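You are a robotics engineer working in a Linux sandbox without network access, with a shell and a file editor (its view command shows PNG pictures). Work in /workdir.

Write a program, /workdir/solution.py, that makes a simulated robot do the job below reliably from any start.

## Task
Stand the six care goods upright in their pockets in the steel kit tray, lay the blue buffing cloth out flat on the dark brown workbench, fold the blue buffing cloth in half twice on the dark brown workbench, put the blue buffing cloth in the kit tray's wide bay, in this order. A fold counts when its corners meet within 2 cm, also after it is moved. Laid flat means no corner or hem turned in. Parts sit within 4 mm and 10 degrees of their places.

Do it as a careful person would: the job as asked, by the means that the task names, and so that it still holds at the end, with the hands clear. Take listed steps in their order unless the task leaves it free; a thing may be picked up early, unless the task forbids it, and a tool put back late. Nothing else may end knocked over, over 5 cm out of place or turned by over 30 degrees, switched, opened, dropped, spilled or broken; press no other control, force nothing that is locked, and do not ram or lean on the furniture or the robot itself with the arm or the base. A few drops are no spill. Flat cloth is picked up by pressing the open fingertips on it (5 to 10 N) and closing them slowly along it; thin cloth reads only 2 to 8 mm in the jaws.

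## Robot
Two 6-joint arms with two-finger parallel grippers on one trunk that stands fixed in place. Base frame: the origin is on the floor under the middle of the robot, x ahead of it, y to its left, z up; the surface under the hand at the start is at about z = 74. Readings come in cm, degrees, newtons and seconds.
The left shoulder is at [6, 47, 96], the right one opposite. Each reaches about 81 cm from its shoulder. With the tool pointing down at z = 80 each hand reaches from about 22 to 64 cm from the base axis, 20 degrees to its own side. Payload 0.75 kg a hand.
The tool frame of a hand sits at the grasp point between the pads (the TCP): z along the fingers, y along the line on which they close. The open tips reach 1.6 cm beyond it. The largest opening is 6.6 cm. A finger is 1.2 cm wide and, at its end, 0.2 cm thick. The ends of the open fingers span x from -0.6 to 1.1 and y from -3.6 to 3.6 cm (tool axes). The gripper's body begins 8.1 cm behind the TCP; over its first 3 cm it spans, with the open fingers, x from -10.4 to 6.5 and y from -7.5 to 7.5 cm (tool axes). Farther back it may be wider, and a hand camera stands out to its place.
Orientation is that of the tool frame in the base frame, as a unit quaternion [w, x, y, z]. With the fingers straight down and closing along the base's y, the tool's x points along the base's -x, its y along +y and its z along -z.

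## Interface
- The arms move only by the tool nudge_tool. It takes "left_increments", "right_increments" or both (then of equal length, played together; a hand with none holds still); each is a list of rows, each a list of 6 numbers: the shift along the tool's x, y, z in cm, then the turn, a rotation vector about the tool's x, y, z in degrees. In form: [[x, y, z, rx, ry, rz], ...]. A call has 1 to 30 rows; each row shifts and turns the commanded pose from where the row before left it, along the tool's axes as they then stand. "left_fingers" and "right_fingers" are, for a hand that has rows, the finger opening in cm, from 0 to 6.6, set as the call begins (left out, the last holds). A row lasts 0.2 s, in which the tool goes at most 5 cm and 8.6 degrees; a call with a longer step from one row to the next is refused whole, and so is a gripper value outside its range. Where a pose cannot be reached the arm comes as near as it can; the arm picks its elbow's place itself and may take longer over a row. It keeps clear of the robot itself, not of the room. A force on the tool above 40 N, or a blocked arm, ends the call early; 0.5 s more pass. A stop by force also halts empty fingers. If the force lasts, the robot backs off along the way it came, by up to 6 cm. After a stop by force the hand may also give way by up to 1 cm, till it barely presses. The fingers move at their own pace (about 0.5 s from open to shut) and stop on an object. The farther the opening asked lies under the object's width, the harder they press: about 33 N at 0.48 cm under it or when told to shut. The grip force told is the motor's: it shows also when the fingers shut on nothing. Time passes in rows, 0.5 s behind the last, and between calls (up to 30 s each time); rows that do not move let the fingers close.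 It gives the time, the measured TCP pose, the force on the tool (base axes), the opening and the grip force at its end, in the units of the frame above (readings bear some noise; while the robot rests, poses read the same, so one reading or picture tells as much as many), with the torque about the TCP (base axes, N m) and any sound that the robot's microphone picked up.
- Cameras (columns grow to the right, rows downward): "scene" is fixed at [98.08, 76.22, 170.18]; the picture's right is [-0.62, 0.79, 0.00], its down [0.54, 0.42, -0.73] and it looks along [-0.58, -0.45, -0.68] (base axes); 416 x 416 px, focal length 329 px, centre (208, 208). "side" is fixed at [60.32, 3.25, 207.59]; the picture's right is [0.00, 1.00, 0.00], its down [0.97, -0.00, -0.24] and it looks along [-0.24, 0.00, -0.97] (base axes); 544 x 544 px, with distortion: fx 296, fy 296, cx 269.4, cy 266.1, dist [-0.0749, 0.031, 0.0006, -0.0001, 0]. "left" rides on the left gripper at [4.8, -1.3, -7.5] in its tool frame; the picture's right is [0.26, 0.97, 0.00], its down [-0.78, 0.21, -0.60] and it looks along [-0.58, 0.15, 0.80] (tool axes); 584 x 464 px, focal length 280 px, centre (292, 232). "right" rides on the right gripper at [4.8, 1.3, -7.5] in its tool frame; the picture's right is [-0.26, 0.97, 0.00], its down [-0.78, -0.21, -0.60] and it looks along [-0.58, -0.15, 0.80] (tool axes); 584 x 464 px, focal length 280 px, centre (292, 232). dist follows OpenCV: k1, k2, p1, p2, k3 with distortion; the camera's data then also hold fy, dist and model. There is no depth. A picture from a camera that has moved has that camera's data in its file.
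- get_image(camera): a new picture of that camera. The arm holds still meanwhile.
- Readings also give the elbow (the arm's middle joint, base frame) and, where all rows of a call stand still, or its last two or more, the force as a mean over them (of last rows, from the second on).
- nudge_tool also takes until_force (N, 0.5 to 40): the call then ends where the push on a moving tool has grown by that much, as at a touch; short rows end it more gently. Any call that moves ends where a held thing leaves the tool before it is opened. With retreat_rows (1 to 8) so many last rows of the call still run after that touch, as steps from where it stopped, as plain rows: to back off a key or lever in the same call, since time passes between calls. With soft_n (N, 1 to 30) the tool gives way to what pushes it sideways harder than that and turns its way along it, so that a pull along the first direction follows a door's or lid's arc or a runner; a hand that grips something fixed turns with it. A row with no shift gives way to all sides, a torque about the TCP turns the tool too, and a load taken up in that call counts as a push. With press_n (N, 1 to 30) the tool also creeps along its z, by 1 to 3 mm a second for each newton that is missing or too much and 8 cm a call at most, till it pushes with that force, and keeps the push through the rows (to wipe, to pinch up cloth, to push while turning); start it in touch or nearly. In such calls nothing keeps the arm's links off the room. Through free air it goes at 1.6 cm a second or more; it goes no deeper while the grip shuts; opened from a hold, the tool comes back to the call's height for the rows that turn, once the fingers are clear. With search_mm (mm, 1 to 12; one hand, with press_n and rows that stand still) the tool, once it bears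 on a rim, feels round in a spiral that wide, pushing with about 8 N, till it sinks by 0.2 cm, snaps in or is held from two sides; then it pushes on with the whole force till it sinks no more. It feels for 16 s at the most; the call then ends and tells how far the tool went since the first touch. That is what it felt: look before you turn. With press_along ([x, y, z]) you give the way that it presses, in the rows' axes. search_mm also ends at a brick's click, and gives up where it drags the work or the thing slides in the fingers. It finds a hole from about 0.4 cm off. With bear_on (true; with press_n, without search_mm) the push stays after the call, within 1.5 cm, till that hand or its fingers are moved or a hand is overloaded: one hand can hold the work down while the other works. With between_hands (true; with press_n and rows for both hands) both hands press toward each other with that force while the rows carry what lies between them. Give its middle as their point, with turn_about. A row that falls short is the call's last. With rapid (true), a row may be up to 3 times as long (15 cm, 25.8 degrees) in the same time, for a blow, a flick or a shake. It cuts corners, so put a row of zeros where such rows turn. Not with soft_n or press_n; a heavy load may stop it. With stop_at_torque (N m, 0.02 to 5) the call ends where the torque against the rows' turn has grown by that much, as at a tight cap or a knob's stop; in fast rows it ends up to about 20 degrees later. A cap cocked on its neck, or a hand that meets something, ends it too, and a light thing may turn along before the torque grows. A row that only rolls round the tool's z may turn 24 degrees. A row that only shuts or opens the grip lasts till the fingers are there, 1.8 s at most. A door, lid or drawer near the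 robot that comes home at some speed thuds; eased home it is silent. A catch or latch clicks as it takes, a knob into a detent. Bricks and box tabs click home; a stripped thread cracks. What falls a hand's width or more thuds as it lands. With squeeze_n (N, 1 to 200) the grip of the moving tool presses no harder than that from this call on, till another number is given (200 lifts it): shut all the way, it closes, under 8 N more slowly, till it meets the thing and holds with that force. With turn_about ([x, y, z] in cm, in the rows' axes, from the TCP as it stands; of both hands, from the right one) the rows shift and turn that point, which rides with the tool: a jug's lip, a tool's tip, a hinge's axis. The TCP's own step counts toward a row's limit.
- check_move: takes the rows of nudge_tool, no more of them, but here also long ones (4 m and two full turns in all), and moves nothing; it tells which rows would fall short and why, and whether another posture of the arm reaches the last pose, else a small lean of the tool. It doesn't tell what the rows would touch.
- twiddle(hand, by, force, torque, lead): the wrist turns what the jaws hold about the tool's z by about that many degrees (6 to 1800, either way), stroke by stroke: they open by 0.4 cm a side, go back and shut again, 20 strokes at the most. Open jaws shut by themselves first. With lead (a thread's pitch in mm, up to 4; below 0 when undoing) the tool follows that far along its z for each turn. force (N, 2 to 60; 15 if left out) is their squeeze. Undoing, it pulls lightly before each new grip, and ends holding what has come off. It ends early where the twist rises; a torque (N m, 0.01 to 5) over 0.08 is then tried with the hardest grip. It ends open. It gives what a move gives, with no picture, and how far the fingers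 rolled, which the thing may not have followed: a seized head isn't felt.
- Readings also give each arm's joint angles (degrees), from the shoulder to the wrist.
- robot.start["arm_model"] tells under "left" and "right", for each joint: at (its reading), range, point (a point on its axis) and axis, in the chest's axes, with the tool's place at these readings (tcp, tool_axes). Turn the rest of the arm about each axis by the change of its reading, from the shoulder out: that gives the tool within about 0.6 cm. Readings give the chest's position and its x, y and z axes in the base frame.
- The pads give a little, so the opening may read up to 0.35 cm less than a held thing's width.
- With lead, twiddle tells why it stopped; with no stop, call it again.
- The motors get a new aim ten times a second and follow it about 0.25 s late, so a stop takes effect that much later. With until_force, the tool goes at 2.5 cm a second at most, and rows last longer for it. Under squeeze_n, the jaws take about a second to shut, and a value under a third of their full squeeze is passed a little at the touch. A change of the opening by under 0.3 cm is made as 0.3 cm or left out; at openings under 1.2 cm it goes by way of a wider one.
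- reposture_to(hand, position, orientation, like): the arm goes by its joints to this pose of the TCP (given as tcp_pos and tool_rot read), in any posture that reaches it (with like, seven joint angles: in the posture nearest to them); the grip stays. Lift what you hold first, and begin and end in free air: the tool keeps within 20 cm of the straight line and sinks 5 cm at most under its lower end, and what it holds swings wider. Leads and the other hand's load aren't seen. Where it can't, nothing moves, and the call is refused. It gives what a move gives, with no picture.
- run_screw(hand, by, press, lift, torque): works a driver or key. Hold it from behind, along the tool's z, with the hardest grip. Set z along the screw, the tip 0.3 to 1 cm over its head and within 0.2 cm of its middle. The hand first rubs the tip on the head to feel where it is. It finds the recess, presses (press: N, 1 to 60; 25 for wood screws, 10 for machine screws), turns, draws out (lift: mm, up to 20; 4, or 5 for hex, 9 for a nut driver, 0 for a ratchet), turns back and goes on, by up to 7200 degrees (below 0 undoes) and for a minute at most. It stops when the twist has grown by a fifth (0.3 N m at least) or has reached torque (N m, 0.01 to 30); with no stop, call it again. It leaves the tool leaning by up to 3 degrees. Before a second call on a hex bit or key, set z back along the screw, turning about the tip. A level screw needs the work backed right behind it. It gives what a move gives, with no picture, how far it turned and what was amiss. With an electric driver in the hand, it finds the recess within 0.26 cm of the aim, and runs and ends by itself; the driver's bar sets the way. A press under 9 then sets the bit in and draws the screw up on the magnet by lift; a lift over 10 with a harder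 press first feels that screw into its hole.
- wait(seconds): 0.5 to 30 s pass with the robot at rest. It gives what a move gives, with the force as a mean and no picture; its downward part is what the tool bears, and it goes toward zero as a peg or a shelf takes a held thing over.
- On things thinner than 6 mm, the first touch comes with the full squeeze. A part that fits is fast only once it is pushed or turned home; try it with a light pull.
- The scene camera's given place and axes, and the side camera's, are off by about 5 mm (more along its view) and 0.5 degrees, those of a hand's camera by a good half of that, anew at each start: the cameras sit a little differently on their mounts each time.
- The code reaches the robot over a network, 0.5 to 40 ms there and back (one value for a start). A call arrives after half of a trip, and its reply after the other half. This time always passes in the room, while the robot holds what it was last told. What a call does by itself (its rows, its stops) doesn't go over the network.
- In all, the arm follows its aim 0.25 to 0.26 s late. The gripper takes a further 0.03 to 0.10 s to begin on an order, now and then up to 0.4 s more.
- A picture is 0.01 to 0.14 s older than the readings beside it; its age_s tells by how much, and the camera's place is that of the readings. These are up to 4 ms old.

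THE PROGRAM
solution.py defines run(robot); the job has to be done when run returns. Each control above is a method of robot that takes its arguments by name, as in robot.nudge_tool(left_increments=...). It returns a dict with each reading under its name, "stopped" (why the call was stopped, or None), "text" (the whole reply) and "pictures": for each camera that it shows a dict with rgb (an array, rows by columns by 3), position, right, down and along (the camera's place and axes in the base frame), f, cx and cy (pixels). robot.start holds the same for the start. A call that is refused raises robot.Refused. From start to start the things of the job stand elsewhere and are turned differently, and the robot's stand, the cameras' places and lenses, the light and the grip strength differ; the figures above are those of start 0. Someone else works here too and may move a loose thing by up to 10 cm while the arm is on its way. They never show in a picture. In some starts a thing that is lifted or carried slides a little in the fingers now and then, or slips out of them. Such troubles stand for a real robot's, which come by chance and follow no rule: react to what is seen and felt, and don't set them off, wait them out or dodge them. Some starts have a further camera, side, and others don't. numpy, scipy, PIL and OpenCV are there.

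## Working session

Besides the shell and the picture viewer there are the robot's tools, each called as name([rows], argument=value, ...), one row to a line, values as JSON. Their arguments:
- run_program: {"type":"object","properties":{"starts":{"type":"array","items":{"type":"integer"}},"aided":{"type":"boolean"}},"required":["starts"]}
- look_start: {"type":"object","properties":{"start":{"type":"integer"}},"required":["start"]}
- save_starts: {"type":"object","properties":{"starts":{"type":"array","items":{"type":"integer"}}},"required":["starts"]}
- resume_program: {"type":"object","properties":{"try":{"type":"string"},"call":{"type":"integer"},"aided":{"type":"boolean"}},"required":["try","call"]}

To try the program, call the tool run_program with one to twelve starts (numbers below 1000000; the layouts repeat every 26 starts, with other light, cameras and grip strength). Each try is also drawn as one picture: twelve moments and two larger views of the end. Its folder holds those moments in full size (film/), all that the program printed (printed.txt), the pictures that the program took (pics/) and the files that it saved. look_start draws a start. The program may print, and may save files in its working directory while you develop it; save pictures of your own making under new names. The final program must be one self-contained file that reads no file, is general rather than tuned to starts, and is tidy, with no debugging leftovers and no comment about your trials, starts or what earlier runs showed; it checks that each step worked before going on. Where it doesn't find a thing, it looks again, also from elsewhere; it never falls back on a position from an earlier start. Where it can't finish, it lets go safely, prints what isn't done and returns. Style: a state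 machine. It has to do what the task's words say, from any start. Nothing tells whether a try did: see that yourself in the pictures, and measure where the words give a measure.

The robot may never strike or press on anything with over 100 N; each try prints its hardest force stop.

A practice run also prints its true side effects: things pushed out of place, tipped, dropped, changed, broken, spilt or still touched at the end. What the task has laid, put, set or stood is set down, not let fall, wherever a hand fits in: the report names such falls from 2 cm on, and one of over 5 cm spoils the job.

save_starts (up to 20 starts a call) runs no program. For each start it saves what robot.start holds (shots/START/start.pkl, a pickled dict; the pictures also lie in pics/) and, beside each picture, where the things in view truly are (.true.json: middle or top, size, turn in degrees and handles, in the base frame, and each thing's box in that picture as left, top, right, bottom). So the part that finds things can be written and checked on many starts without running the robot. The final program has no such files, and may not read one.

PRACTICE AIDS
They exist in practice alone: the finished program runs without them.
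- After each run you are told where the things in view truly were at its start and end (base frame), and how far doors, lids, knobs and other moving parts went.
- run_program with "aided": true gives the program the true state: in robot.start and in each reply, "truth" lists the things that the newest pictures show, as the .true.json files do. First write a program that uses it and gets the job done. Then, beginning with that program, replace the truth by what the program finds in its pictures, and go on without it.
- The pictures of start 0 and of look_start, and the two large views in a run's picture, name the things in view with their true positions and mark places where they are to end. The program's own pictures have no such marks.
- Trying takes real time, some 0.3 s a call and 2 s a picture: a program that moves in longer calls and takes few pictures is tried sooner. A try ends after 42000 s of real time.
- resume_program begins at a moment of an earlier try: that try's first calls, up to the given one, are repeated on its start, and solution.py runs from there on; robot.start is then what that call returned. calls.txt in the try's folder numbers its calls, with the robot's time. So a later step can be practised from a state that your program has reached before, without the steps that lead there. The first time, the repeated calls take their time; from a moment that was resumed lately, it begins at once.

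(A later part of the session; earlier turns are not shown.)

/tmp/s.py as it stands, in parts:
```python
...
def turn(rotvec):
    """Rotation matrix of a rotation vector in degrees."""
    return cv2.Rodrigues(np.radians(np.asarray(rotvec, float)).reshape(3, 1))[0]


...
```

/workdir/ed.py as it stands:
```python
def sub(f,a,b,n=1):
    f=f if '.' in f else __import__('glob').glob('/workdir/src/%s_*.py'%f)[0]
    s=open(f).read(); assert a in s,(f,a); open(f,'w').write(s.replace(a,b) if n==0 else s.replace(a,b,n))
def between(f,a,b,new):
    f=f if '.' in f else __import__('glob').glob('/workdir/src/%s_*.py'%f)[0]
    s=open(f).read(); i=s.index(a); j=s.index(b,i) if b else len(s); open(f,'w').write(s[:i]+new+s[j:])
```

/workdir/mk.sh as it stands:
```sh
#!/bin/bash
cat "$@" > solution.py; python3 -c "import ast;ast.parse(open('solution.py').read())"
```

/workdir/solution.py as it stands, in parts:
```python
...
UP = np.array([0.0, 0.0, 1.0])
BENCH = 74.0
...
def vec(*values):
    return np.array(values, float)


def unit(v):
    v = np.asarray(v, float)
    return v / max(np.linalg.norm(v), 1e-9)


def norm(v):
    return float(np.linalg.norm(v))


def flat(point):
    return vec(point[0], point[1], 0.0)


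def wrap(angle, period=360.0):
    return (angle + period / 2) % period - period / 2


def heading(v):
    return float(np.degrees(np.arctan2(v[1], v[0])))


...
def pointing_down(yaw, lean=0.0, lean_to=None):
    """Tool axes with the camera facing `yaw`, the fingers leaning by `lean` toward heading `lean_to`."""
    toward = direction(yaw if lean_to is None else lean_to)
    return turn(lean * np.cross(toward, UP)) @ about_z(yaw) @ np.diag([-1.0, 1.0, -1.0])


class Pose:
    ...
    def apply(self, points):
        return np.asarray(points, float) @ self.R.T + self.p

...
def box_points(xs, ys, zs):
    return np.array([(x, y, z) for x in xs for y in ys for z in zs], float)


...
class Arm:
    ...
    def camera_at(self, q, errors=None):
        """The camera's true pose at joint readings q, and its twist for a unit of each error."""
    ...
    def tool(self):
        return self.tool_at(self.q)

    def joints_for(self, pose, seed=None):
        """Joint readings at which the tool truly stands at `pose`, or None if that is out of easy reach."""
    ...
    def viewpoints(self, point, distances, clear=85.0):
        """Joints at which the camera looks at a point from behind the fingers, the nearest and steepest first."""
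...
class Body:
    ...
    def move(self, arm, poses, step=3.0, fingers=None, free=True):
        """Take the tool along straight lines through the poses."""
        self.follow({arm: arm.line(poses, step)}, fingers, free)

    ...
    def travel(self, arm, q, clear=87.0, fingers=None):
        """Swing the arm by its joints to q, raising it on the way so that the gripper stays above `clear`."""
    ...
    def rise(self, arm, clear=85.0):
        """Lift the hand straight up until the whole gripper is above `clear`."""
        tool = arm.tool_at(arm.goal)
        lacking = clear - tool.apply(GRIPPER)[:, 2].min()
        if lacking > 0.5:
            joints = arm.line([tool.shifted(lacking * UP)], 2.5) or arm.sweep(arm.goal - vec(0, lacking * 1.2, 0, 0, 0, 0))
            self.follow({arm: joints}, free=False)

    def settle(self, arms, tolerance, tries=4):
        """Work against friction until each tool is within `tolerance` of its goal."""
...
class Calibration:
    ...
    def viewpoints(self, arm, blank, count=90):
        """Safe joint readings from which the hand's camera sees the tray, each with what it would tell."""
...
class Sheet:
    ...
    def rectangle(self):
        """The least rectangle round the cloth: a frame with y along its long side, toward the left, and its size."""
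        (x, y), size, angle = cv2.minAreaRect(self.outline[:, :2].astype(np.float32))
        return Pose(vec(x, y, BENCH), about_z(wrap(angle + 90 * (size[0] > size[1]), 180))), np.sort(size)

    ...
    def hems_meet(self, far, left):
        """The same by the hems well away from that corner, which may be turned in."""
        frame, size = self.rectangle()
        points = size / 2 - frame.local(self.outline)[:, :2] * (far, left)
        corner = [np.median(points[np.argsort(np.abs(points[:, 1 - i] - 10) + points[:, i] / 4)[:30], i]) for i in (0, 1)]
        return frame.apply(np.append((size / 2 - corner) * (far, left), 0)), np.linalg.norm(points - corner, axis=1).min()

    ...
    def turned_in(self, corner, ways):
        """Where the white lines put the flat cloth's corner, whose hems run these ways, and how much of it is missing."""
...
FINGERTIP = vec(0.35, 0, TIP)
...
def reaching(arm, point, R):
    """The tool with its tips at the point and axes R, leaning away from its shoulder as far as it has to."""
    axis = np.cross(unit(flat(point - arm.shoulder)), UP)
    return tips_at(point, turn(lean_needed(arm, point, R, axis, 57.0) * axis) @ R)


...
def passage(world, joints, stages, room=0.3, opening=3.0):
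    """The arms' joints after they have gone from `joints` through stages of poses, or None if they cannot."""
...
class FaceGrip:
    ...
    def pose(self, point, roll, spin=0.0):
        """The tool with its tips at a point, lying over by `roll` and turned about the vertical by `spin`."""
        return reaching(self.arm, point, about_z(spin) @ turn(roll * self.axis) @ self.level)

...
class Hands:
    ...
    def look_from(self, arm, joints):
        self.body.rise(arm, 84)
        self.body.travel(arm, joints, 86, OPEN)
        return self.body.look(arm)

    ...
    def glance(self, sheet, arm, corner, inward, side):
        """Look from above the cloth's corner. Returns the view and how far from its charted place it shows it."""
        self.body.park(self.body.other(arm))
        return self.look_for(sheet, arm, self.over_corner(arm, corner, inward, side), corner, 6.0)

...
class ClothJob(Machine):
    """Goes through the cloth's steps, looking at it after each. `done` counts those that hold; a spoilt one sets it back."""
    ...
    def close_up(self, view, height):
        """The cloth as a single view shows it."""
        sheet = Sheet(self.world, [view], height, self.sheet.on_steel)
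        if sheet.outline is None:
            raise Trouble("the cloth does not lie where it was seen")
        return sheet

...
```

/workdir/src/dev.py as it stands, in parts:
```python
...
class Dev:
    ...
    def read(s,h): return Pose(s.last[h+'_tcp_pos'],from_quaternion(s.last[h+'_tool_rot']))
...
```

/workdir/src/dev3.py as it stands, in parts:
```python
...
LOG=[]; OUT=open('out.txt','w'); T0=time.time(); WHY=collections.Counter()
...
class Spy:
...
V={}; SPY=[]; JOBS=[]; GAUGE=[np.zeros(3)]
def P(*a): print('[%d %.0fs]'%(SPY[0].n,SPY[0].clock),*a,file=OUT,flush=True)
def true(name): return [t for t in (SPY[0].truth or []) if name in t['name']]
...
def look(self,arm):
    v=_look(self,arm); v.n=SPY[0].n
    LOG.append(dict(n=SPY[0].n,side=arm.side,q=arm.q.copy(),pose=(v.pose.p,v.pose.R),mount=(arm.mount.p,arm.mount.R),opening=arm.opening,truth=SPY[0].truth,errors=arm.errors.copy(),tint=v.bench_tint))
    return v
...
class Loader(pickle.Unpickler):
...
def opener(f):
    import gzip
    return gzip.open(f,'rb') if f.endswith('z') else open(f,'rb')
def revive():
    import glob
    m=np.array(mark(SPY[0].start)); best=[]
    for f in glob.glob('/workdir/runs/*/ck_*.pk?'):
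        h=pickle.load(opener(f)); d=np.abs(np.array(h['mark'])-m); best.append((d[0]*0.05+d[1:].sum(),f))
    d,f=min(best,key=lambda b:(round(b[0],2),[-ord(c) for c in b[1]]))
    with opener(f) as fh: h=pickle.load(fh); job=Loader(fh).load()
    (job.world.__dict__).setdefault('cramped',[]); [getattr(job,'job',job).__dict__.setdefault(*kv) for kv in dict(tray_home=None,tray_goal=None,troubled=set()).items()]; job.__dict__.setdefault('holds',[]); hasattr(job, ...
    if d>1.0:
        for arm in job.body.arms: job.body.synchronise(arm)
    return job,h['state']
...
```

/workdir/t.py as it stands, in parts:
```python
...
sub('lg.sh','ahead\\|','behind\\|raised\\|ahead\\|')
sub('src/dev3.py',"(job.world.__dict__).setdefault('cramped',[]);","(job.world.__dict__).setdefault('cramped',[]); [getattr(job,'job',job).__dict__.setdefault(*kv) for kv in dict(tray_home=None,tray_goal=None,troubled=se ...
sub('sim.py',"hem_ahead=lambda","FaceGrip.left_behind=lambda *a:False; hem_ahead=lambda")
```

```bash
cd /workdir && python3 - <<'E'
from ed import *
sub('src/dev3.py',"SPY[0].n=h['n']; P('REVIVED'","job.body.clock=0; job.began=time.monotonic(); job.body.__dict__.setdefault('bench_tints',{}); SPY[0].n=h['n']; P('REVIVED'")
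E
cat > exp/hook.py <<'E'

def tell(s,arm,k,tag):
    s.body.look(arm); LOG[-1].update(tag='set',at=s.at,note=tag)
    if not true('blue'): SPY[0].get_image(camera=s.body.fixed_cameras[0])
    if not true('blue'): return P('K',tag,'unseen')
    c=np.array(true('blue')[0]['own_corners']); tip=arm.tool.apply(FINGERTIP)-s.c
    P('K %-8s'%tag,'in %.2f z %.2f top %.1f'%(48.6-norm(flat(c[k]-c[k-2])),c[k,2]-BENCH,true('blue')[0]['top_z']-BENCH),'moved',(flat(c-s.c0)@s.inward).round(1),'| finger %.2f %.2f'%(tip@s.inward,tip[2]),'F %.0f'%arm.force[2])
def lab(s):
    body,hands,sheet=s.body,s.hands,s.sheet
    for cam in body.fixed_cameras:
        SPY[0].get_image(camera=cam)
        if true('blue'): break
    s.c0=t=np.array(true('blue')[0]['own_corners']); k=V.get('k',3); frame=sheet.rectangle()[0]
    far,left=min(itertools.product((1,-1),repeat=2),key=lambda e:norm(sheet.hems_meet(*e)[0]-t[k])); arm=s.left if left>0 else s.right
    corner,ways=sheet.hems_meet(far,left)[0],-(frame.R[:,:2]*(far,left)).T; inward=unit(ways.sum(0))
    view,shift=hands.glance(sheet,arm,corner,ways[0],-ways[1]); corner,missing=s.close_up(view,0.15).turned_in(corner+shift,ways)
    s.c,s.inward,s.at=corner,inward,corner+3*inward; LOG[-1].update(tag='set',at=s.at,note='glance')
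    P('K corner',arm.side,far,corner,'missing %.2f'%missing,'eye',((view.pose.p-corner)@inward).round(1),(view.pose.p-corner).round(1))
    if V.get('views'):
        qs=[q for a in box_points((-4,0,4),(-4,0,4),(0,)) for q in arm.viewpoints(s.at+a,(16,20,25),79)]; d=lambda q:unit(arm.camera_at(q)[0].p-corner)
        for key in (lambda q:d(q)@inward,lambda q:-d(q)@inward,lambda q:abs(d(q)@np.cross(inward,UP))):
            q=max(qs,key=key); v=hands.look_from(arm,q); m=s.close_up(v,0.15).turned_in(corner,ways)[1]; LOG[-1].update(tag='set',at=s.at,note='%.1f %.1f'%(d(q)@inward,m)); P('K view',d(q)@inward,d(q),'missing %.2f'%m)
    for yaw in heading(inward)+vec(180,90,-90,0,135,-135):
        at=lambda d,h:reaching(arm,corner+d*inward+h*UP,pointing_down(yaw))
        q=arm.joints_for(at(3,8),np.zeros(6))
        if q is not None and passage(s.world,{arm:q},[[at(5,0)],[at(0,0)]],0.3,1.0): break
    P('K yaw',wrap(yaw-heading(inward)),'down',at(0,0).R[:,2].round(2))
    body.rise(arm,82); body.travel(arm,q,82,0.8)
    body.move(arm,[at(V.get('feel',6),1.5)],2.0); body.settle([arm],0.25,2); body.move(arm,[at(V.get('feel',6),-0.6)],0.6,free=False)
    floor=arm.tool.apply(FINGERTIP)[2]-BENCH; tell(s,arm,k,'floor')
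    for path in V['paths']:
        body.move(arm,[at(d,floor+h) for d,h in path],V.get('step',0.6),free=False); tell(s,arm,k,'%.1f,%.1f'%path[-1])
    body.move(arm,[at(path[-1][0],8)],2.0,free=False)
    m=s.close_up(hands.look_from(arm,view.q),0.15).turned_in(corner,ways)[1]; tell(s,arm,k,'END %.2f'%m)
ClothJob.lab=lab
E
cat > variants.txt <<'E'
state='lab',views=1,paths=[[(a,1.9),(b,1.9),(b,-0.5)] for a,b in ((6,3.4),(3.4,2.6),(2.6,1.8),(1.8,0.9))]
state='lab',paths=[[(6,0.6),(3.5,0.6)],[(2.0,0.6)],[(0.4,0.6)],[(0.4,-0.5)]]
state='lab',paths=[[(6,2.2),(1.5,2.2),(1.7,1.3)],[(2.4,0.8)],[(3.0,0.4)],[(3,1.9),(2.2,1.9),(2.2,-0.5)],[(2.2,1.9),(1.0,1.9),(1.0,-0.5)]]
E
./mk.sh src/[a-k]_*.py src/dev3.py exp/hook.py && cat opts.txt && cat > chk.py <<'E'
import sys,os
os.makedirs('/tmp/dry',exist_ok=True); src=open('/workdir/solution.py').read(); os.chdir('/tmp/dry')
exec(compile(src,'/workdir/solution.py','exec'))
class Fake: start={}; Refused=KeyError
spy=Spy(Fake())
def load(f):
    with opener(f) as fh: pickle.load(fh); return Loader(fh).load()
import glob
new=load(sorted(glob.glob('/workdir/runs/202_start73/ck_443*'))[0])
for f in sys.argv[1:]:
    j=load(glob.glob('/workdir/runs/%s.*'%f)[0])
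    for get in (lambda j:j,lambda j:j.body,lambda j:j.left,lambda j:j.world,lambda j:j.hands,lambda j:j.sheet,lambda j:j.job,lambda j:j.job.calibration):
        print(type(get(j)).__name__,set(get(new).__dict__)-set(get(j).__dict__))
E
python3 chk.py 179_start46/ck_158 175_start45/ck_233
```

```text
goods=0,gate=0,again=0,real=1,once=1
ClothJob {'white', 'covered'}
Body set()
Arm set()
World set()
Hands set()
Sheet {'on_steel'}
Job {'tray_home', 'tray_goal', 'raking'}
Calibration set()
ClothJob {'white', 'covered'}
Body set()
Arm set()
World set()
Hands {'pinches'}
Sheet {'on_steel'}
Job {'tray_home', 'tray_goal', 'raking'}
Calibration set()
```

resume_program(try="179_start46", call=158, aided=true)

```text
start 46: the program ran to its end; ended at 374 s after 34 calls; force stops 0; side effects: none; picture: runs/205_start46/film.png
truly, at the start (base frame, cm): steel kit tray middle [38.0, 33.4, 75.4], turned -90.0 degrees; polish bottle middle [55.5, 28.5, 78.4], turned 39.0 degrees; wax jar middle [64.7, 12.3, 76.0], turned 86.0 degrees; buffing bar middle [73.6, 42.3, 77.1], turned 46.0 degrees; buffing bar middle [73.8, 32.1, 77.1], turned 169.0 degrees; scouring block middle [74.5, 19.5, 76.3], turned 27.0 degrees; hand brush middle [58.5, 37.2, 76.5], turned -103.0 degrees; blue buffing cloth middle [40.9, -12.1, 76.5], its own corners [[43.7, -18.2, 74.1], [53.2, -16.0, 74.1], [44.9, -17.9, 78.3], [28.1, -6.3, 74.2]], 19% lying open; dark brown workbench top [60.0, -30.5, 74.0], turned -90.0 degrees; kit tray's wide bay top [38.0, 29.9, 74.4], turned -90.0 degrees
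truly, at the end (base frame, cm): steel kit tray middle [38.0, 33.4, 75.4], turned -90.0 degrees; polish bottle middle [55.5, 28.5, 78.4], turned 39.0 degrees; wax jar middle [64.7, 12.3, 76.0], turned 86.0 degrees; buffing bar middle [73.6, 42.3, 77.1], turned 46.0 degrees; buffing bar middle [73.8, 32.1, 77.1], turned 169.0 degrees; scouring block middle [74.5, 19.5, 76.3], turned 27.0 degrees; hand brush middle [58.5, 37.2, 76.5], turned -103.0 degrees; blue buffing cloth middle [36.8, -9.2, 74.2], its own corners [[21.9, -28.5, 74.1], [51.4, -29.4, 74.1], [51.2, 10.2, 74.1], [26.9, 10.1, 74.1]], 97% lying open; dark brown workbench top [60.0, -30.5, 74.0], turned -90.0 degrees; kit tray's wide bay top [38.0, 29.9, 74.4], turned -90.0 degrees
```

```bash
cd /workdir && cut -c1-190 runs/205_*/out.txt
```

```text
[158 304s] REVIVED /workdir/runs/179_start46/ck_158.pkz 0.08 groom
[158 304s] VARIANT state='lab',views=1,paths=[[(a,1.9),(b,1.9),(b,-0.5)] for a,b in ((6,3.4),(3.4,2.6),(2.6,1.8),(1.8,0.9))]
[162 316s]   offset [ 0.08 -0.2 ] misfit 0.5 cloth 26
[162 316s] K corner left -1 [23.18 10.49 74.  ] missing 1.31 eye 5.0 [ 1.8 -5.2 21.8]
[164 321s] K view 0.5614356396422963 [ 0.71 -0.11  0.7 ] missing 2.40
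[167 326s] TROUBLE lab the cloth does not lie where it was seen
[175 342s] TRUE decide open 0.97 top 75.5 [[22.6, -29.0, 0.1], [52.1, -29.9, 0.1], [51.9, 9.7, 0.1], [27.6, 9.6, 0.1]] gaps [24.3 29.5 38.9 39.6 46.5 48.5] level 48.5
[175 342s]   views 3
[175 342s]   shape [29.17 40.09] [1.31 0.91 0.57]
[175 342s] VERDICT groom
[175 342s] KEPT groom
[177 348s]   offset [ 0.25 -0.21] misfit 0.6 cloth 31
[177 348s]   corner right 1 missing 0.20
[181 355s]   pat right [-0.3 -0.  -0.3] -0.7
[182 356s]   pat right [0.2 0.1 0.2] 3.6
[185 360s]   offset [ 0.08 -0.03] misfit 0.2 cloth 29
[185 360s]   corner right -1 missing 0.49
[188 370s]   offset [-0.1  0. ] misfit 0.5 cloth 29
[188 370s]   corner left 1 missing 0.07
[190 373s]   offset [ 0.08 -0.18] misfit 2.2 cloth 27
[190 373s]   corner left -1 missing 1.36
[190 373s]   no pat
[192 374s]   corner left -1 patted 1.32
[192 374s]   why {'room left plate': 7}
[192 374s] KEPT spread
[192 374s] TIME
[192 374s] END 0 ['stand the brush in its pocket', 'stand the block in its pocket', 'stand the jar in its pocket', 'stand the bar in its pocket', 'stand the bar in its pocket', 'stand the bo
[192 374s] real 493.5722699165344
```

```bash
cd /workdir && python3 - <<'E'
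from ed import *
f='exp/hook.py'
sub(f,"m=s.close_up(v,0.15).turned_in(corner,ways)[1]; LOG","m=0; LOG")
sub(f,"for yaw in heading(inward)+vec(180,90,-90,0,135,-135):","for lean,yaw in itertools.product((0,7,14),heading(inward)+vec(180,90,-90,0,135,-135)):")
sub(f,"h*UP,pointing_down(yaw))","h*UP,turn(vec(0,lean,0))@pointing_down(yaw))")
sub(f,"ClothJob.lab=lab","ClothJob.lab=lab; ClothJob.recover=lambda s,t:None")
E
cat > variants.txt <<'E'
state='lab',paths=[[(a,1.9),(b,1.9),(b,-0.5)] for a,b in ((6,3.4),(3.4,2.6),(2.6,1.8),(1.8,0.9))]
state='lab',paths=[[(6,0.6),(3.5,0.6)],[(2.0,0.6)],[(0.4,0.6)],[(0.4,-0.5)]]
state='lab',paths=[[(6,2.2),(1.5,2.2),(1.7,1.3)],[(2.4,0.8)],[(3.0,0.4)],[(3,1.9),(2.2,1.9),(2.2,-0.5)],[(2.2,1.9),(1.0,1.9),(1.0,-0.5)]]
E
./mk.sh src/[a-k]_*.py src/dev3.py exp/hook.py; cat zv.py
```

```text
# zv.py TAG RUN.. : close crops of tagged hand views round LOG 'at'
import sys,pickle,glob,cv2,numpy as np,os
tag=sys.argv[1]; ims=[]; S=int(os.environ.get('S',260)); W=float(os.environ.get('W',8))
for r in sys.argv[2:]:
  for d in sorted(glob.glob('runs/%s*'%r)):
    L=pickle.load(open(d+'/log.pkl','rb'))['log']; pics=sorted(glob.glob(d+'/pics/*.png'))
    for s in('left','right'):
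        for e,p in zip([e for e in L if e['side']==s][::-1],[p for p in pics if p.endswith('_%s.png'%s)][::-1]):
            if e.get('tag','').startswith(tag) and 'at' in e:
                l=e['pose'][1].T@(e['at']-e['pose'][0]); u=280*l[:2]/l[2]+(292,232); h=280*W/l[2]; k=S/2/h
                im=cv2.warpAffine(cv2.imread(p),np.array([[k,0,S/2-k*u[0]],[0,k,S/2-k*u[1]]]),(S,S),flags=cv2.INTER_CUBIC); im=(255*(im/255.)**0.8).astype(np.uint8)
                cv2.putText(im,'%s@%d %s'%(d.split('/')[1].replace('start',''),e['n'],e.get('note','')),(2,14),0,0.45,(0,255,255),1); ims.append((d,e['n'],im))
ims=[i[2] for i in sorted(ims,key=lambda i:i[:2])][int(os.environ.get('A',0)):][:int(os.environ.get('M',60))]; n=int(os.environ.get('N',7)); rows=[]
while ims: part=ims[:n]; ims=ims[n:]; rows.append(np.hstack(part+[part[0]*0]*(n-len(part))))
cv2.imwrite('v/b.jpg',np.vstack(rows),[cv2.IMWRITE_JPEG_QUALITY,88])
```

resume_program(try="179_start46", call=158, aided=true)

```text
start 46: the program ran to its end; ended at 321 s after 8 calls; force stops 0; side effects: ck cloth is still touched; picture: runs/206_start46/film.png
truly, at the start (base frame, cm): steel kit tray middle [38.0, 33.4, 75.4], turned -90.0 degrees; polish bottle middle [55.5, 28.5, 78.4], turned 39.0 degrees; wax jar middle [64.7, 12.3, 76.0], turned 86.0 degrees; buffing bar middle [73.6, 42.3, 77.1], turned 46.0 degrees; buffing bar middle [73.8, 32.1, 77.1], turned 169.0 degrees; scouring block middle [74.5, 19.5, 76.3], turned 27.0 degrees; hand brush middle [58.5, 37.2, 76.5], turned -103.0 degrees; blue buffing cloth middle [40.9, -12.1, 76.5], its own corners [[43.7, -18.2, 74.1], [53.2, -16.0, 74.1], [44.9, -17.9, 78.3], [28.1, -6.3, 74.2]], 19% lying open; dark brown workbench top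 [60.0, -30.5, 74.0], turned -90.0 degrees; kit tray's wide bay top [38.0, 29.9, 74.4], turned -90.0 degrees
truly, at the end (base frame, cm): steel kit tray middle [38.0, 33.4, 75.4], turned -90.0 degrees; polish bottle middle [55.5, 28.5, 78.4], turned 39.0 degrees; wax jar middle [64.7, 12.3, 76.0], turned 86.0 degrees; buffing bar middle [73.6, 42.3, 77.1], turned 46.0 degrees; buffing bar middle [73.8, 32.1, 77.1], turned 169.0 degrees; scouring block middle [74.5, 19.5, 76.3], turned 27.0 degrees; hand brush middle [58.5, 37.2, 76.5], turned -103.0 degrees; blue buffing cloth middle [36.8, -9.3, 74.1], its own corners [[21.9, -28.5, 74.1], [51.4, -29.4, 74.1], [51.2, 10.2, 74.1], [26.8, 10.0, 74.1]], 97% lying open; dark brown workbench top [60.0, -30.5, 74.0], turned -90.0 degrees; kit tray's wide bay top [38.0, 29.9, 74.4], turned -90.0 degrees
```

resume_program(try="179_start46", call=158, aided=true)

```text
start 46: the program ran to its end; ended at 321 s after 8 calls; force stops 0; side effects: ck cloth is still touched; picture: runs/207_start46/film.png
truly, at the start (base frame, cm): steel kit tray middle [38.0, 33.4, 75.4], turned -90.0 degrees; polish bottle middle [55.5, 28.5, 78.4], turned 39.0 degrees; wax jar middle [64.7, 12.3, 76.0], turned 86.0 degrees; buffing bar middle [73.6, 42.3, 77.1], turned 46.0 degrees; buffing bar middle [73.8, 32.1, 77.1], turned 169.0 degrees; scouring block middle [74.5, 19.5, 76.3], turned 27.0 degrees; hand brush middle [58.5, 37.2, 76.5], turned -103.0 degrees; blue buffing cloth middle [40.9, -12.1, 76.5], its own corners [[43.7, -18.2, 74.1], [53.2, -16.0, 74.1], [44.9, -17.9, 78.3], [28.1, -6.3, 74.2]], 19% lying open; dark brown workbench top [60.0, -30.5, 74.0], turned -90.0 degrees; kit tray's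 wide bay top [38.0, 29.9, 74.4], turned -90.0 degrees
truly, at the end (base frame, cm): steel kit tray middle [38.0, 33.4, 75.4], turned -90.0 degrees; polish bottle middle [55.5, 28.5, 78.4], turned 39.0 degrees; wax jar middle [64.7, 12.3, 76.0], turned 86.0 degrees; buffing bar middle [73.6, 42.3, 77.1], turned 46.0 degrees; buffing bar middle [73.8, 32.1, 77.1], turned 169.0 degrees; scouring block middle [74.5, 19.5, 76.3], turned 27.0 degrees; hand brush middle [58.5, 37.2, 76.5], turned -103.0 degrees; blue buffing cloth middle [36.8, -9.3, 74.1], its own corners [[21.9, -28.5, 74.1], [51.4, -29.4, 74.1], [51.2, 10.2, 74.1], [26.8, 10.0, 74.1]], 97% lying open; dark brown workbench top [60.0, -30.5, 74.0], turned -90.0 degrees; kit tray's wide bay top [38.0, 29.9, 74.4], turned -90.0 degrees
```

resume_program(try="179_start46", call=158, aided=true)

```text
start 46: the program ran to its end; ended at 321 s after 8 calls; force stops 0; side effects: ck cloth is still touched; picture: runs/208_start46/film.png
truly, at the start (base frame, cm): steel kit tray middle [38.0, 33.4, 75.4], turned -90.0 degrees; polish bottle middle [55.5, 28.5, 78.4], turned 39.0 degrees; wax jar middle [64.7, 12.3, 76.0], turned 86.0 degrees; buffing bar middle [73.6, 42.3, 77.1], turned 46.0 degrees; buffing bar middle [73.8, 32.1, 77.1], turned 169.0 degrees; scouring block middle [74.5, 19.5, 76.3], turned 27.0 degrees; hand brush middle [58.5, 37.2, 76.5], turned -103.0 degrees; blue buffing cloth middle [40.9, -12.1, 76.5], its own corners [[43.7, -18.2, 74.1], [53.2, -16.0, 74.1], [44.9, -17.9, 78.3], [28.1, -6.3, 74.2]], 19% lying open; dark brown workbench top [60.0, -30.5, 74.0], turned -90.0 degrees; kit tray's wide bay top [38.0, 29.9, 74.4], turned -90.0 degrees
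truly, at the end (base frame, cm): steel kit tray middle [38.0, 33.4, 75.4], turned -90.0 degrees; polish bottle middle [55.5, 28.5, 78.4], turned 39.0 degrees; wax jar middle [64.7, 12.3, 76.0], turned 86.0 degrees; buffing bar middle [73.6, 42.3, 77.1], turned 46.0 degrees; buffing bar middle [73.8, 32.1, 77.1], turned 169.0 degrees; scouring block middle [74.5, 19.5, 76.3], turned 27.0 degrees; hand brush middle [58.5, 37.2, 76.5], turned -103.0 degrees; blue buffing cloth middle [36.8, -9.3, 74.1], its own corners [[21.9, -28.5, 74.1], [51.4, -29.4, 74.1], [51.2, 10.2, 74.1], [26.8, 10.0, 74.1]], 97% lying open; dark brown workbench top [60.0, -30.5, 74.0], turned -90.0 degrees; kit tray's wide bay top [38.0, 29.9, 74.4], turned -90.0 degrees
```

```bash
cd /workdir && grep -h "K \|TROUBLE\|real" runs/20[678]_*/out.txt | cut -c1-150
```

```text
[162 315s] K corner left -1 [23.15 10.5  74.  ] missing 1.33 eye 5.0 [ 1.8 -5.2 21.9]
[162 315s] K yaw 90.0 down [-0.12  0.   -0.99]
[166 321s] TROUBLE lab Error Traceback (most recent call last):
    P('K %-8s'%tag,'in %.2f z %.2f top %.1f'%(48.6-norm(flat(c[k]-c[k-2])),c[k,2]-BENCH,true('blue')[0]['top_z']-BENCH),'moved',(flat(c-s.c0)@s.inward
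[166 321s] real 13.825745105743408
[162 315s] K corner left -1 [23.15 10.49 74.  ] missing 1.33 eye 5.0 [ 1.7 -5.2 21.8]
[162 315s] K yaw 90.0 down [-0.12  0.   -0.99]
[166 321s] TROUBLE lab Error Traceback (most recent call last):
    P('K %-8s'%tag,'in %.2f z %.2f top %.1f'%(48.6-norm(flat(c[k]-c[k-2])),c[k,2]-BENCH,true('blue')[0]['top_z']-BENCH),'moved',(flat(c-s.c0)@s.inward
[166 321s] real 14.105017185211182
[162 315s] K corner left -1 [23.15 10.45 74.  ] missing 1.44 eye 4.9 [ 1.8 -5.1 21.9]
[162 315s] K yaw 90.0 down [-0.12  0.   -0.99]
[166 321s] TROUBLE lab Error Traceback (most recent call last):
    P('K %-8s'%tag,'in %.2f z %.2f top %.1f'%(48.6-norm(flat(c[k]-c[k-2])),c[k,2]-BENCH,true('blue')[0]['top_z']-BENCH),'moved',(flat(c-s.c0)@s.inward
[166 321s] real 14.438744306564331
```

```bash
cd /workdir && sed -i 's/(flat(c-s.c0)@s.inward)/((c-s.c0)@s.inward)/' exp/hook.py && ./mk.sh src/[a-k]_*.py src/dev3.py exp/hook.py
```

```text
(no output)
```

resume_program(try="179_start46", call=158, aided=true)

```text
start 46: the program ran to its end; ended at 337 s after 21 calls; force stops 0; side effects: none; picture: runs/209_start46/film.png
truly, at the start (base frame, cm): steel kit tray middle [38.0, 33.4, 75.4], turned -90.0 degrees; polish bottle middle [55.5, 28.5, 78.4], turned 39.0 degrees; wax jar middle [64.7, 12.3, 76.0], turned 86.0 degrees; buffing bar middle [73.6, 42.3, 77.1], turned 46.0 degrees; buffing bar middle [73.8, 32.1, 77.1], turned 169.0 degrees; scouring block middle [74.5, 19.5, 76.3], turned 27.0 degrees; hand brush middle [58.5, 37.2, 76.5], turned -103.0 degrees; blue buffing cloth middle [40.9, -12.1, 76.5], its own corners [[43.7, -18.2, 74.1], [53.2, -16.0, 74.1], [44.9, -17.9, 78.3], [28.1, -6.3, 74.2]], 19% lying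 open; dark brown workbench top [60.0, -30.5, 74.0], turned -90.0 degrees; kit tray's wide bay top [38.0, 29.9, 74.4], turned -90.0 degrees
truly, at the end (base frame, cm): steel kit tray middle [38.0, 33.4, 75.4], turned -90.0 degrees; polish bottle middle [55.5, 28.5, 78.4], turned 39.0 degrees; wax jar middle [64.7, 12.3, 76.0], turned 86.0 degrees; buffing bar middle [73.6, 42.3, 77.1], turned 46.0 degrees; buffing bar middle [73.8, 32.1, 77.1], turned 169.0 degrees; scouring block middle [74.5, 19.5, 76.3], turned 27.0 degrees; hand brush middle [58.5, 37.2, 76.5], turned -103.0 degrees; blue buffing cloth middle [36.8, -9.3, 74.1], its own corners [[21.9, -28.5, 74.1], [51.4, -29.4, 74.1], [51.2, 10.2, 74.1], [25.3, 10.4, 74.1]], 97% lying open; dark brown workbench top [60.0, -30.5, 74.0], turned -90.0 degrees; kit tray's wide bay top [38.0, 29.9, 74.4], turned -90.0 degrees
```

resume_program(try="179_start46", call=158, aided=true)

```text
start 46: the program ran to its end; ended at 331 s after 21 calls; force stops 0; side effects: none; picture: runs/210_start46/film.png
truly, at the start (base frame, cm): steel kit tray middle [38.0, 33.4, 75.4], turned -90.0 degrees; polish bottle middle [55.5, 28.5, 78.4], turned 39.0 degrees; wax jar middle [64.7, 12.3, 76.0], turned 86.0 degrees; buffing bar middle [73.6, 42.3, 77.1], turned 46.0 degrees; buffing bar middle [73.8, 32.1, 77.1], turned 169.0 degrees; scouring block middle [74.5, 19.5, 76.3], turned 27.0 degrees; hand brush middle [58.5, 37.2, 76.5], turned -103.0 degrees; blue buffing cloth middle [40.9, -12.1, 76.5], its own corners [[43.7, -18.2, 74.1], [53.2, -16.0, 74.1], [44.9, -17.9, 78.3], [28.1, -6.3, 74.2]], 19% lying open; dark brown workbench top [60.0, -30.5, 74.0], turned -90.0 degrees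; kit tray's wide bay top [38.0, 29.9, 74.4], turned -90.0 degrees
truly, at the end (base frame, cm): steel kit tray middle [38.0, 33.4, 75.4], turned -90.0 degrees; polish bottle middle [55.5, 28.5, 78.4], turned 39.0 degrees; wax jar middle [64.7, 12.3, 76.0], turned 86.0 degrees; buffing bar middle [73.6, 42.3, 77.1], turned 46.0 degrees; buffing bar middle [73.8, 32.1, 77.1], turned 169.0 degrees; scouring block middle [74.5, 19.5, 76.3], turned 27.0 degrees; hand brush middle [58.5, 37.2, 76.5], turned -103.0 degrees; blue buffing cloth middle [34.7, -6.8, 73.9], its own corners [[21.5, -26.3, 71.5], [49.4, -26.7, 74.1], [49.0, 12.7, 74.1], [22.9, 12.6, 74.0]], 93% lying open; dark brown workbench top [60.0, -30.5, 74.0], turned -90.0 degrees; kit tray's wide bay top [38.0, 29.9, 74.4], turned -90.0 degrees
```

resume_program(try="179_start46", call=158, aided=true)

```text
start 46: the program ran to its end; ended at 337 s after 23 calls; force stops 0; side effects: none; picture: runs/211_start46/film.png
truly, at the start (base frame, cm): steel kit tray middle [38.0, 33.4, 75.4], turned -90.0 degrees; polish bottle middle [55.5, 28.5, 78.4], turned 39.0 degrees; wax jar middle [64.7, 12.3, 76.0], turned 86.0 degrees; buffing bar middle [73.6, 42.3, 77.1], turned 46.0 degrees; buffing bar middle [73.8, 32.1, 77.1], turned 169.0 degrees; scouring block middle [74.5, 19.5, 76.3], turned 27.0 degrees; hand brush middle [58.5, 37.2, 76.5], turned -103.0 degrees; blue buffing cloth middle [40.9, -12.1, 76.5], its own corners [[43.7, -18.2, 74.1], [53.2, -16.0, 74.1], [44.9, -17.9, 78.3], [28.1, -6.3, 74.2]], 19% lying open; dark brown workbench top [60.0, -30.5, 74.0], turned -90.0 degrees; kit tray's wide bay top [38.0, 29.9, 74.4], turned -90.0 degrees
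truly, at the end (base frame, cm): steel kit tray middle [38.0, 33.4, 75.4], turned -90.0 degrees; polish bottle middle [55.5, 28.5, 78.4], turned 39.0 degrees; wax jar middle [64.7, 12.3, 76.0], turned 86.0 degrees; buffing bar middle [73.6, 42.3, 77.1], turned 46.0 degrees; buffing bar middle [73.8, 32.1, 77.1], turned 169.0 degrees; scouring block middle [74.5, 19.5, 76.3], turned 27.0 degrees; hand brush middle [58.5, 37.2, 76.5], turned -103.0 degrees; blue buffing cloth middle [36.8, -9.3, 74.2], its own corners [[21.9, -28.5, 74.1], [51.4, -29.4, 74.1], [51.2, 10.2, 74.1], [26.8, 9.7, 74.1]], 97% lying open; dark brown workbench top [60.0, -30.5, 74.0], turned -90.0 degrees; kit tray's wide bay top [38.0, 29.9, 74.4], turned -90.0 degrees
```

```bash
cd /workdir && grep -h "K \|TROUBLE\|real" runs/209_*/out.txt runs/21[01]_*/out.txt | cut -c1-150
```

```text
[162 315s] K corner left -1 [23.15 10.45 74.  ] missing 1.44 eye 4.9 [ 1.8 -5.1 21.9]
[162 315s] K yaw 90.0 down [-0.12  0.   -0.99]
[166 321s] K floor    in 2.24 z 0.10 top 1.5 moved [0.  0.  0.  0.1] | finger 6.56 0.24 F 12
[168 324s] K 3.4,-0.5 in 1.23 z 0.00 top 1.5 moved [ 0.   0.   0.  -1.1] | finger 3.49 0.31 F 13
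[170 327s] K 2.6,-0.5 in 1.03 z 0.00 top 1.5 moved [ 0.   0.   0.  -1.3] | finger 2.64 0.35 F 16
[172 330s] K 1.8,-0.5 in 0.90 z 0.00 top 1.5 moved [ 0.   0.   0.  -1.5] | finger 1.83 0.33 F 16
[174 332s] K 0.9,-0.5 in 0.95 z 0.00 top 1.5 moved [ 0.   0.   0.  -1.4] | finger 0.86 0.31 F 17
[179 337s] K END 0.93 in 1.01 z 0.10 top 1.5 moved [ 0.   0.   0.  -1.3] | finger 6.08 11.56 F -0
[179 337s] real 44.323073387145996
[162 315s] K corner left -1 [23.14 10.47 74.  ] missing 1.32 eye 5.0 [ 1.7 -5.3 21.9]
[162 315s] K yaw 90.0 down [-0.12  0.   -0.99]
[166 320s] K floor    in 2.15 z 0.10 top 1.5 moved [0. 0. 0. 0.] | finger 6.56 0.24 F 13
[168 323s] K 3.5,0.6  in 1.64 z 0.10 top 1.5 moved [-0.7 -0.9 -0.7 -1.5] | finger 3.41 0.48 F -2
[170 324s] K 2.0,0.6  in 1.56 z 0.10 top 1.5 moved [-1.7 -2.2 -2.1 -3. ] | finger 2.08 0.51 F -1
[172 325s] K 0.4,0.6  in 1.31 z 0.40 top 0.6 moved [-1.7 -3.3 -3.3 -4.4] | finger 0.40 0.48 F -1
[174 326s] K 0.4,-0.5 in 1.20 z 0.00 top 0.6 moved [-1.9 -3.3 -3.3 -4.6] | finger 0.54 0.28 F 14
[179 331s] K END -0.30 in 1.20 z 0.00 top 0.6 moved [-1.9 -3.3 -3.3 -4.6] | finger 6.17 11.63 F 0
[179 331s] real 33.78320121765137
[162 315s] K corner left -1 [23.13 10.45 74.  ] missing 1.45 eye 5.0 [ 1.8 -5.2 21.8]
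[162 315s] K yaw 90.0 down [-0.12  0.   -0.99]
[166 321s] K floor    in 2.24 z 0.10 top 1.5 moved [0.  0.  0.  0.1] | finger 6.56 0.24 F 11
[168 324s] K 1.7,1.3  in 2.15 z 0.10 top 1.5 moved [0. 0. 0. 0.] | finger 1.80 1.50 F 0
[170 325s] K 2.4,0.8  in 2.24 z 0.10 top 1.5 moved [0.  0.  0.  0.1] | finger 2.47 1.03 F 1
[172 326s] K 3.0,0.4  in 2.46 z 0.10 top 1.5 moved [0.  0.  0.  0.3] | finger 3.06 0.57 F 1
[174 329s] K 2.2,-0.5 in 2.54 z 0.10 top 1.8 moved [0.  0.  0.  0.4] | finger 2.06 0.18 F 12
[176 332s] K 1.0,-0.5 in 2.41 z 0.10 top 1.7 moved [0.  0.  0.  0.2] | finger 0.79 0.17 F 13
[181 336s] K END 1.95 in 2.41 z 0.10 top 1.7 moved [0.  0.  0.  0.2] | finger 6.11 11.70 F -1
[181 336s] real 35.138330936431885
```

```bash
cd /workdir && S=230 W=7 N=8 python3 zv.py set 205 209 210 211
```

```text
(no output)
```

View /workdir/v/b.jpg

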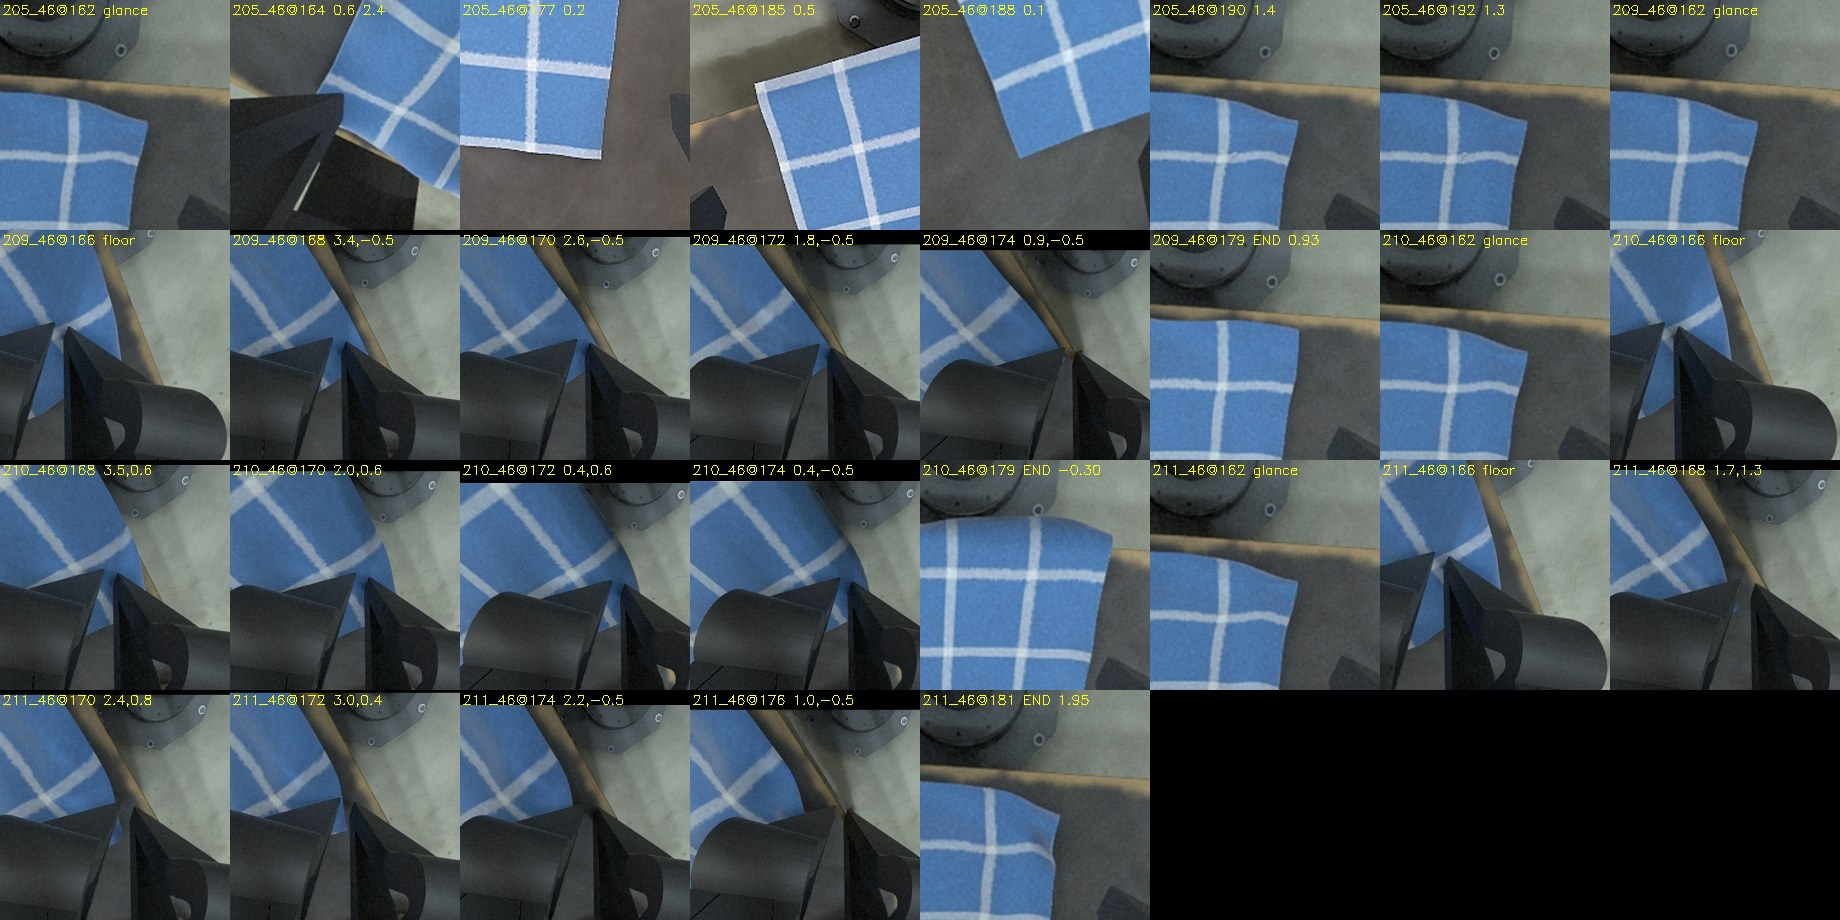

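```bash
cd /workdir && python3 gcv.py
```

```text
50
```

View /workdir/v/a.jpg

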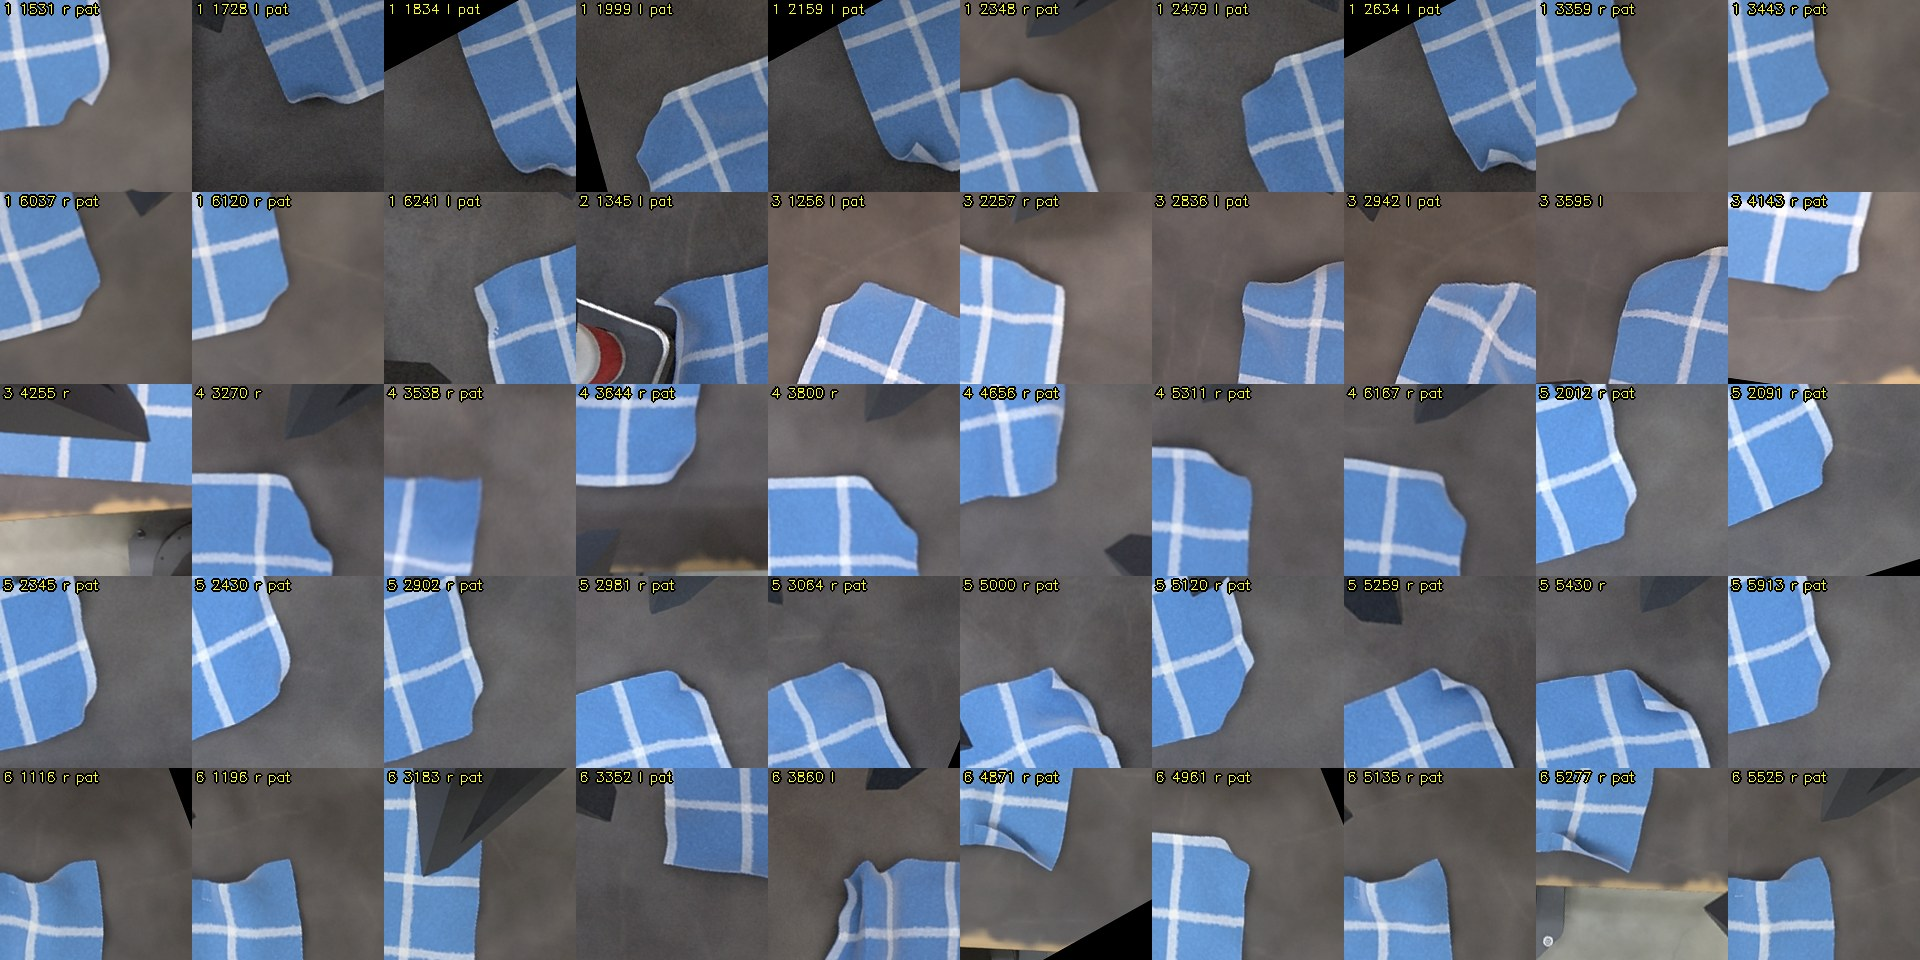

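```bash
cd /workdir && python3 - <<'E'
from ed import *
f='exp/hook.py'
sub(f,"V.get('step',0.6),free=False); tell","V.get('step',0.6),free=False); len(path)==2 and body.settle([arm],0.15,2); tell")
E
grep -h "TRUE decide" runs/175_start45/out.txt runs/179_start44/out.txt | grep "^\[\(233\|268\|207\|284\)" | cut -c1-170
cat > variants.txt <<'E'
state='lab',views=1,paths=[[(6,1.8),(5.5,0.6)],[(3.3,0.6)],[(2.3,0.6)],[(1.3,0.6)],[(0.3,0.6)],[(0.3,-0.5)]]
state='lab',paths=[[(6,1.8),(5.5,0.6)],[(2.6,0.6)],[(1.8,1.2)],[(0.8,1.2)],[(-0.4,0.5)],[(-0.4,1.5),(0.4,1.5),(0.4,-0.5)]]
E
./mk.sh src/[a-k]_*.py src/dev3.py exp/hook.py
```

```text
[233 428s] TRUE decide open 0.96 top 75.6 [[53.0, -22.3, 0.7], [24.0, -21.1, 1.1], [24.8, 17.8, 0.4], [50.3, 13.9, 1.3]] gaps [25.8 29.  36.3 38.9 43.8 49. ] level 49.0
[268 488s] TRUE decide open 0.98 top 75.3 [[57.6, -21.8, 0.6], [28.5, -20.1, 1.1], [30.3, 18.8, 0.6], [57.1, 16.1, 1.3]] gaps [26.9 29.2 37.9 38.9 46.1 48.9] level 48.9
[207 384s] TRUE decide open 0.97 top 76.0 [[59.7, -17.8, 0.1], [31.0, -18.8, 0.1], [29.9, 19.4, 1.1], [56.4, 19.4, 2.0]] gaps [26.5 28.7 37.4 38.2 45.9 47.7] level 47.7
[284 527s] TRUE decide open 0.99 top 75.2 [[25.1, -20.4, 0.1], [54.3, -19.5, 0.9], [53.6, 19.1, 0.1], [27.2, 16.5, 0.1]] gaps [26.5 29.2 37.  38.6 45.1 48.7] level 48.7
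```

resume_program(try="175_start45", call=268, aided=true)

```text
start 45: the program ran to its end; ended at 541 s after 37 calls; force stops 0; side effects: none; picture: runs/212_start45/film.png
truly, at the start (base frame, cm): steel kit tray middle [40.2, 51.8, 75.4], turned -93.0 degrees; polish bottle middle [73.3, 45.3, 78.4], turned -44.0 degrees; wax jar middle [72.1, 26.5, 76.0], turned -77.0 degrees; buffing bar middle [66.7, 35.7, 77.1], turned 160.0 degrees; buffing bar middle [64.7, 47.3, 77.1], turned -65.0 degrees; scouring block middle [51.5, 22.5, 76.3], turned 120.0 degrees; hand brush middle [60.3, 36.0, 76.5], turned 122.0 degrees; blue buffing cloth middle [42.1, 9.2, 76.1], its own corners [[46.5, 6.1, 74.1], [54.8, 12.2, 74.1], [49.7, 6.5, 76.9], [30.6, 6.1, 74.2]], 19% lying open; dark brown workbench top [60.0, -10.5, 74.0], turned -90.0 degrees; kit tray's wide bay top [40.0, 48.3, 74.4], turned -93.0 degrees
truly, at the end (base frame, cm): steel kit tray middle [40.2, 51.8, 75.4], turned -93.0 degrees; polish bottle middle [73.3, 45.3, 78.4], turned -44.0 degrees; wax jar middle [72.1, 26.5, 76.0], turned -77.0 degrees; buffing bar middle [66.7, 35.7, 77.1], turned 160.0 degrees; buffing bar middle [64.7, 47.3, 77.1], turned -65.0 degrees; scouring block middle [51.5, 22.5, 76.3], turned 120.0 degrees; hand brush middle [60.3, 36.0, 76.5], turned 122.0 degrees; blue buffing cloth middle [43.8, -2.1, 74.2], its own corners [[57.5, -22.5, 74.5], [28.3, -20.7, 75.1], [30.8, 18.3, 74.6], [57.5, 15.6, 75.2]], 97% lying open; dark brown workbench top [60.0, -10.5, 74.0], turned -90.0 degrees; kit tray's wide bay top [40.0, 48.3, 74.4], turned -93.0 degrees; sleeve nut middle [72.8, -12.5, 76.3], turned 36.0 degrees; sleeve nut middle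 [74.6, -11.7, 76.4], turned -83.0 degrees; washer middle [70.8, -14.7, 76.0], turned -90.0 degrees; sleeve nut middle [76.8, -10.6, 76.3], turned -16.0 degrees; sleeve nut middle [89.0, 22.6, 93.5], turned -90.0 degrees; sleeve nut middle [89.0, 22.6, 82.7], turned -90.0 degrees
```

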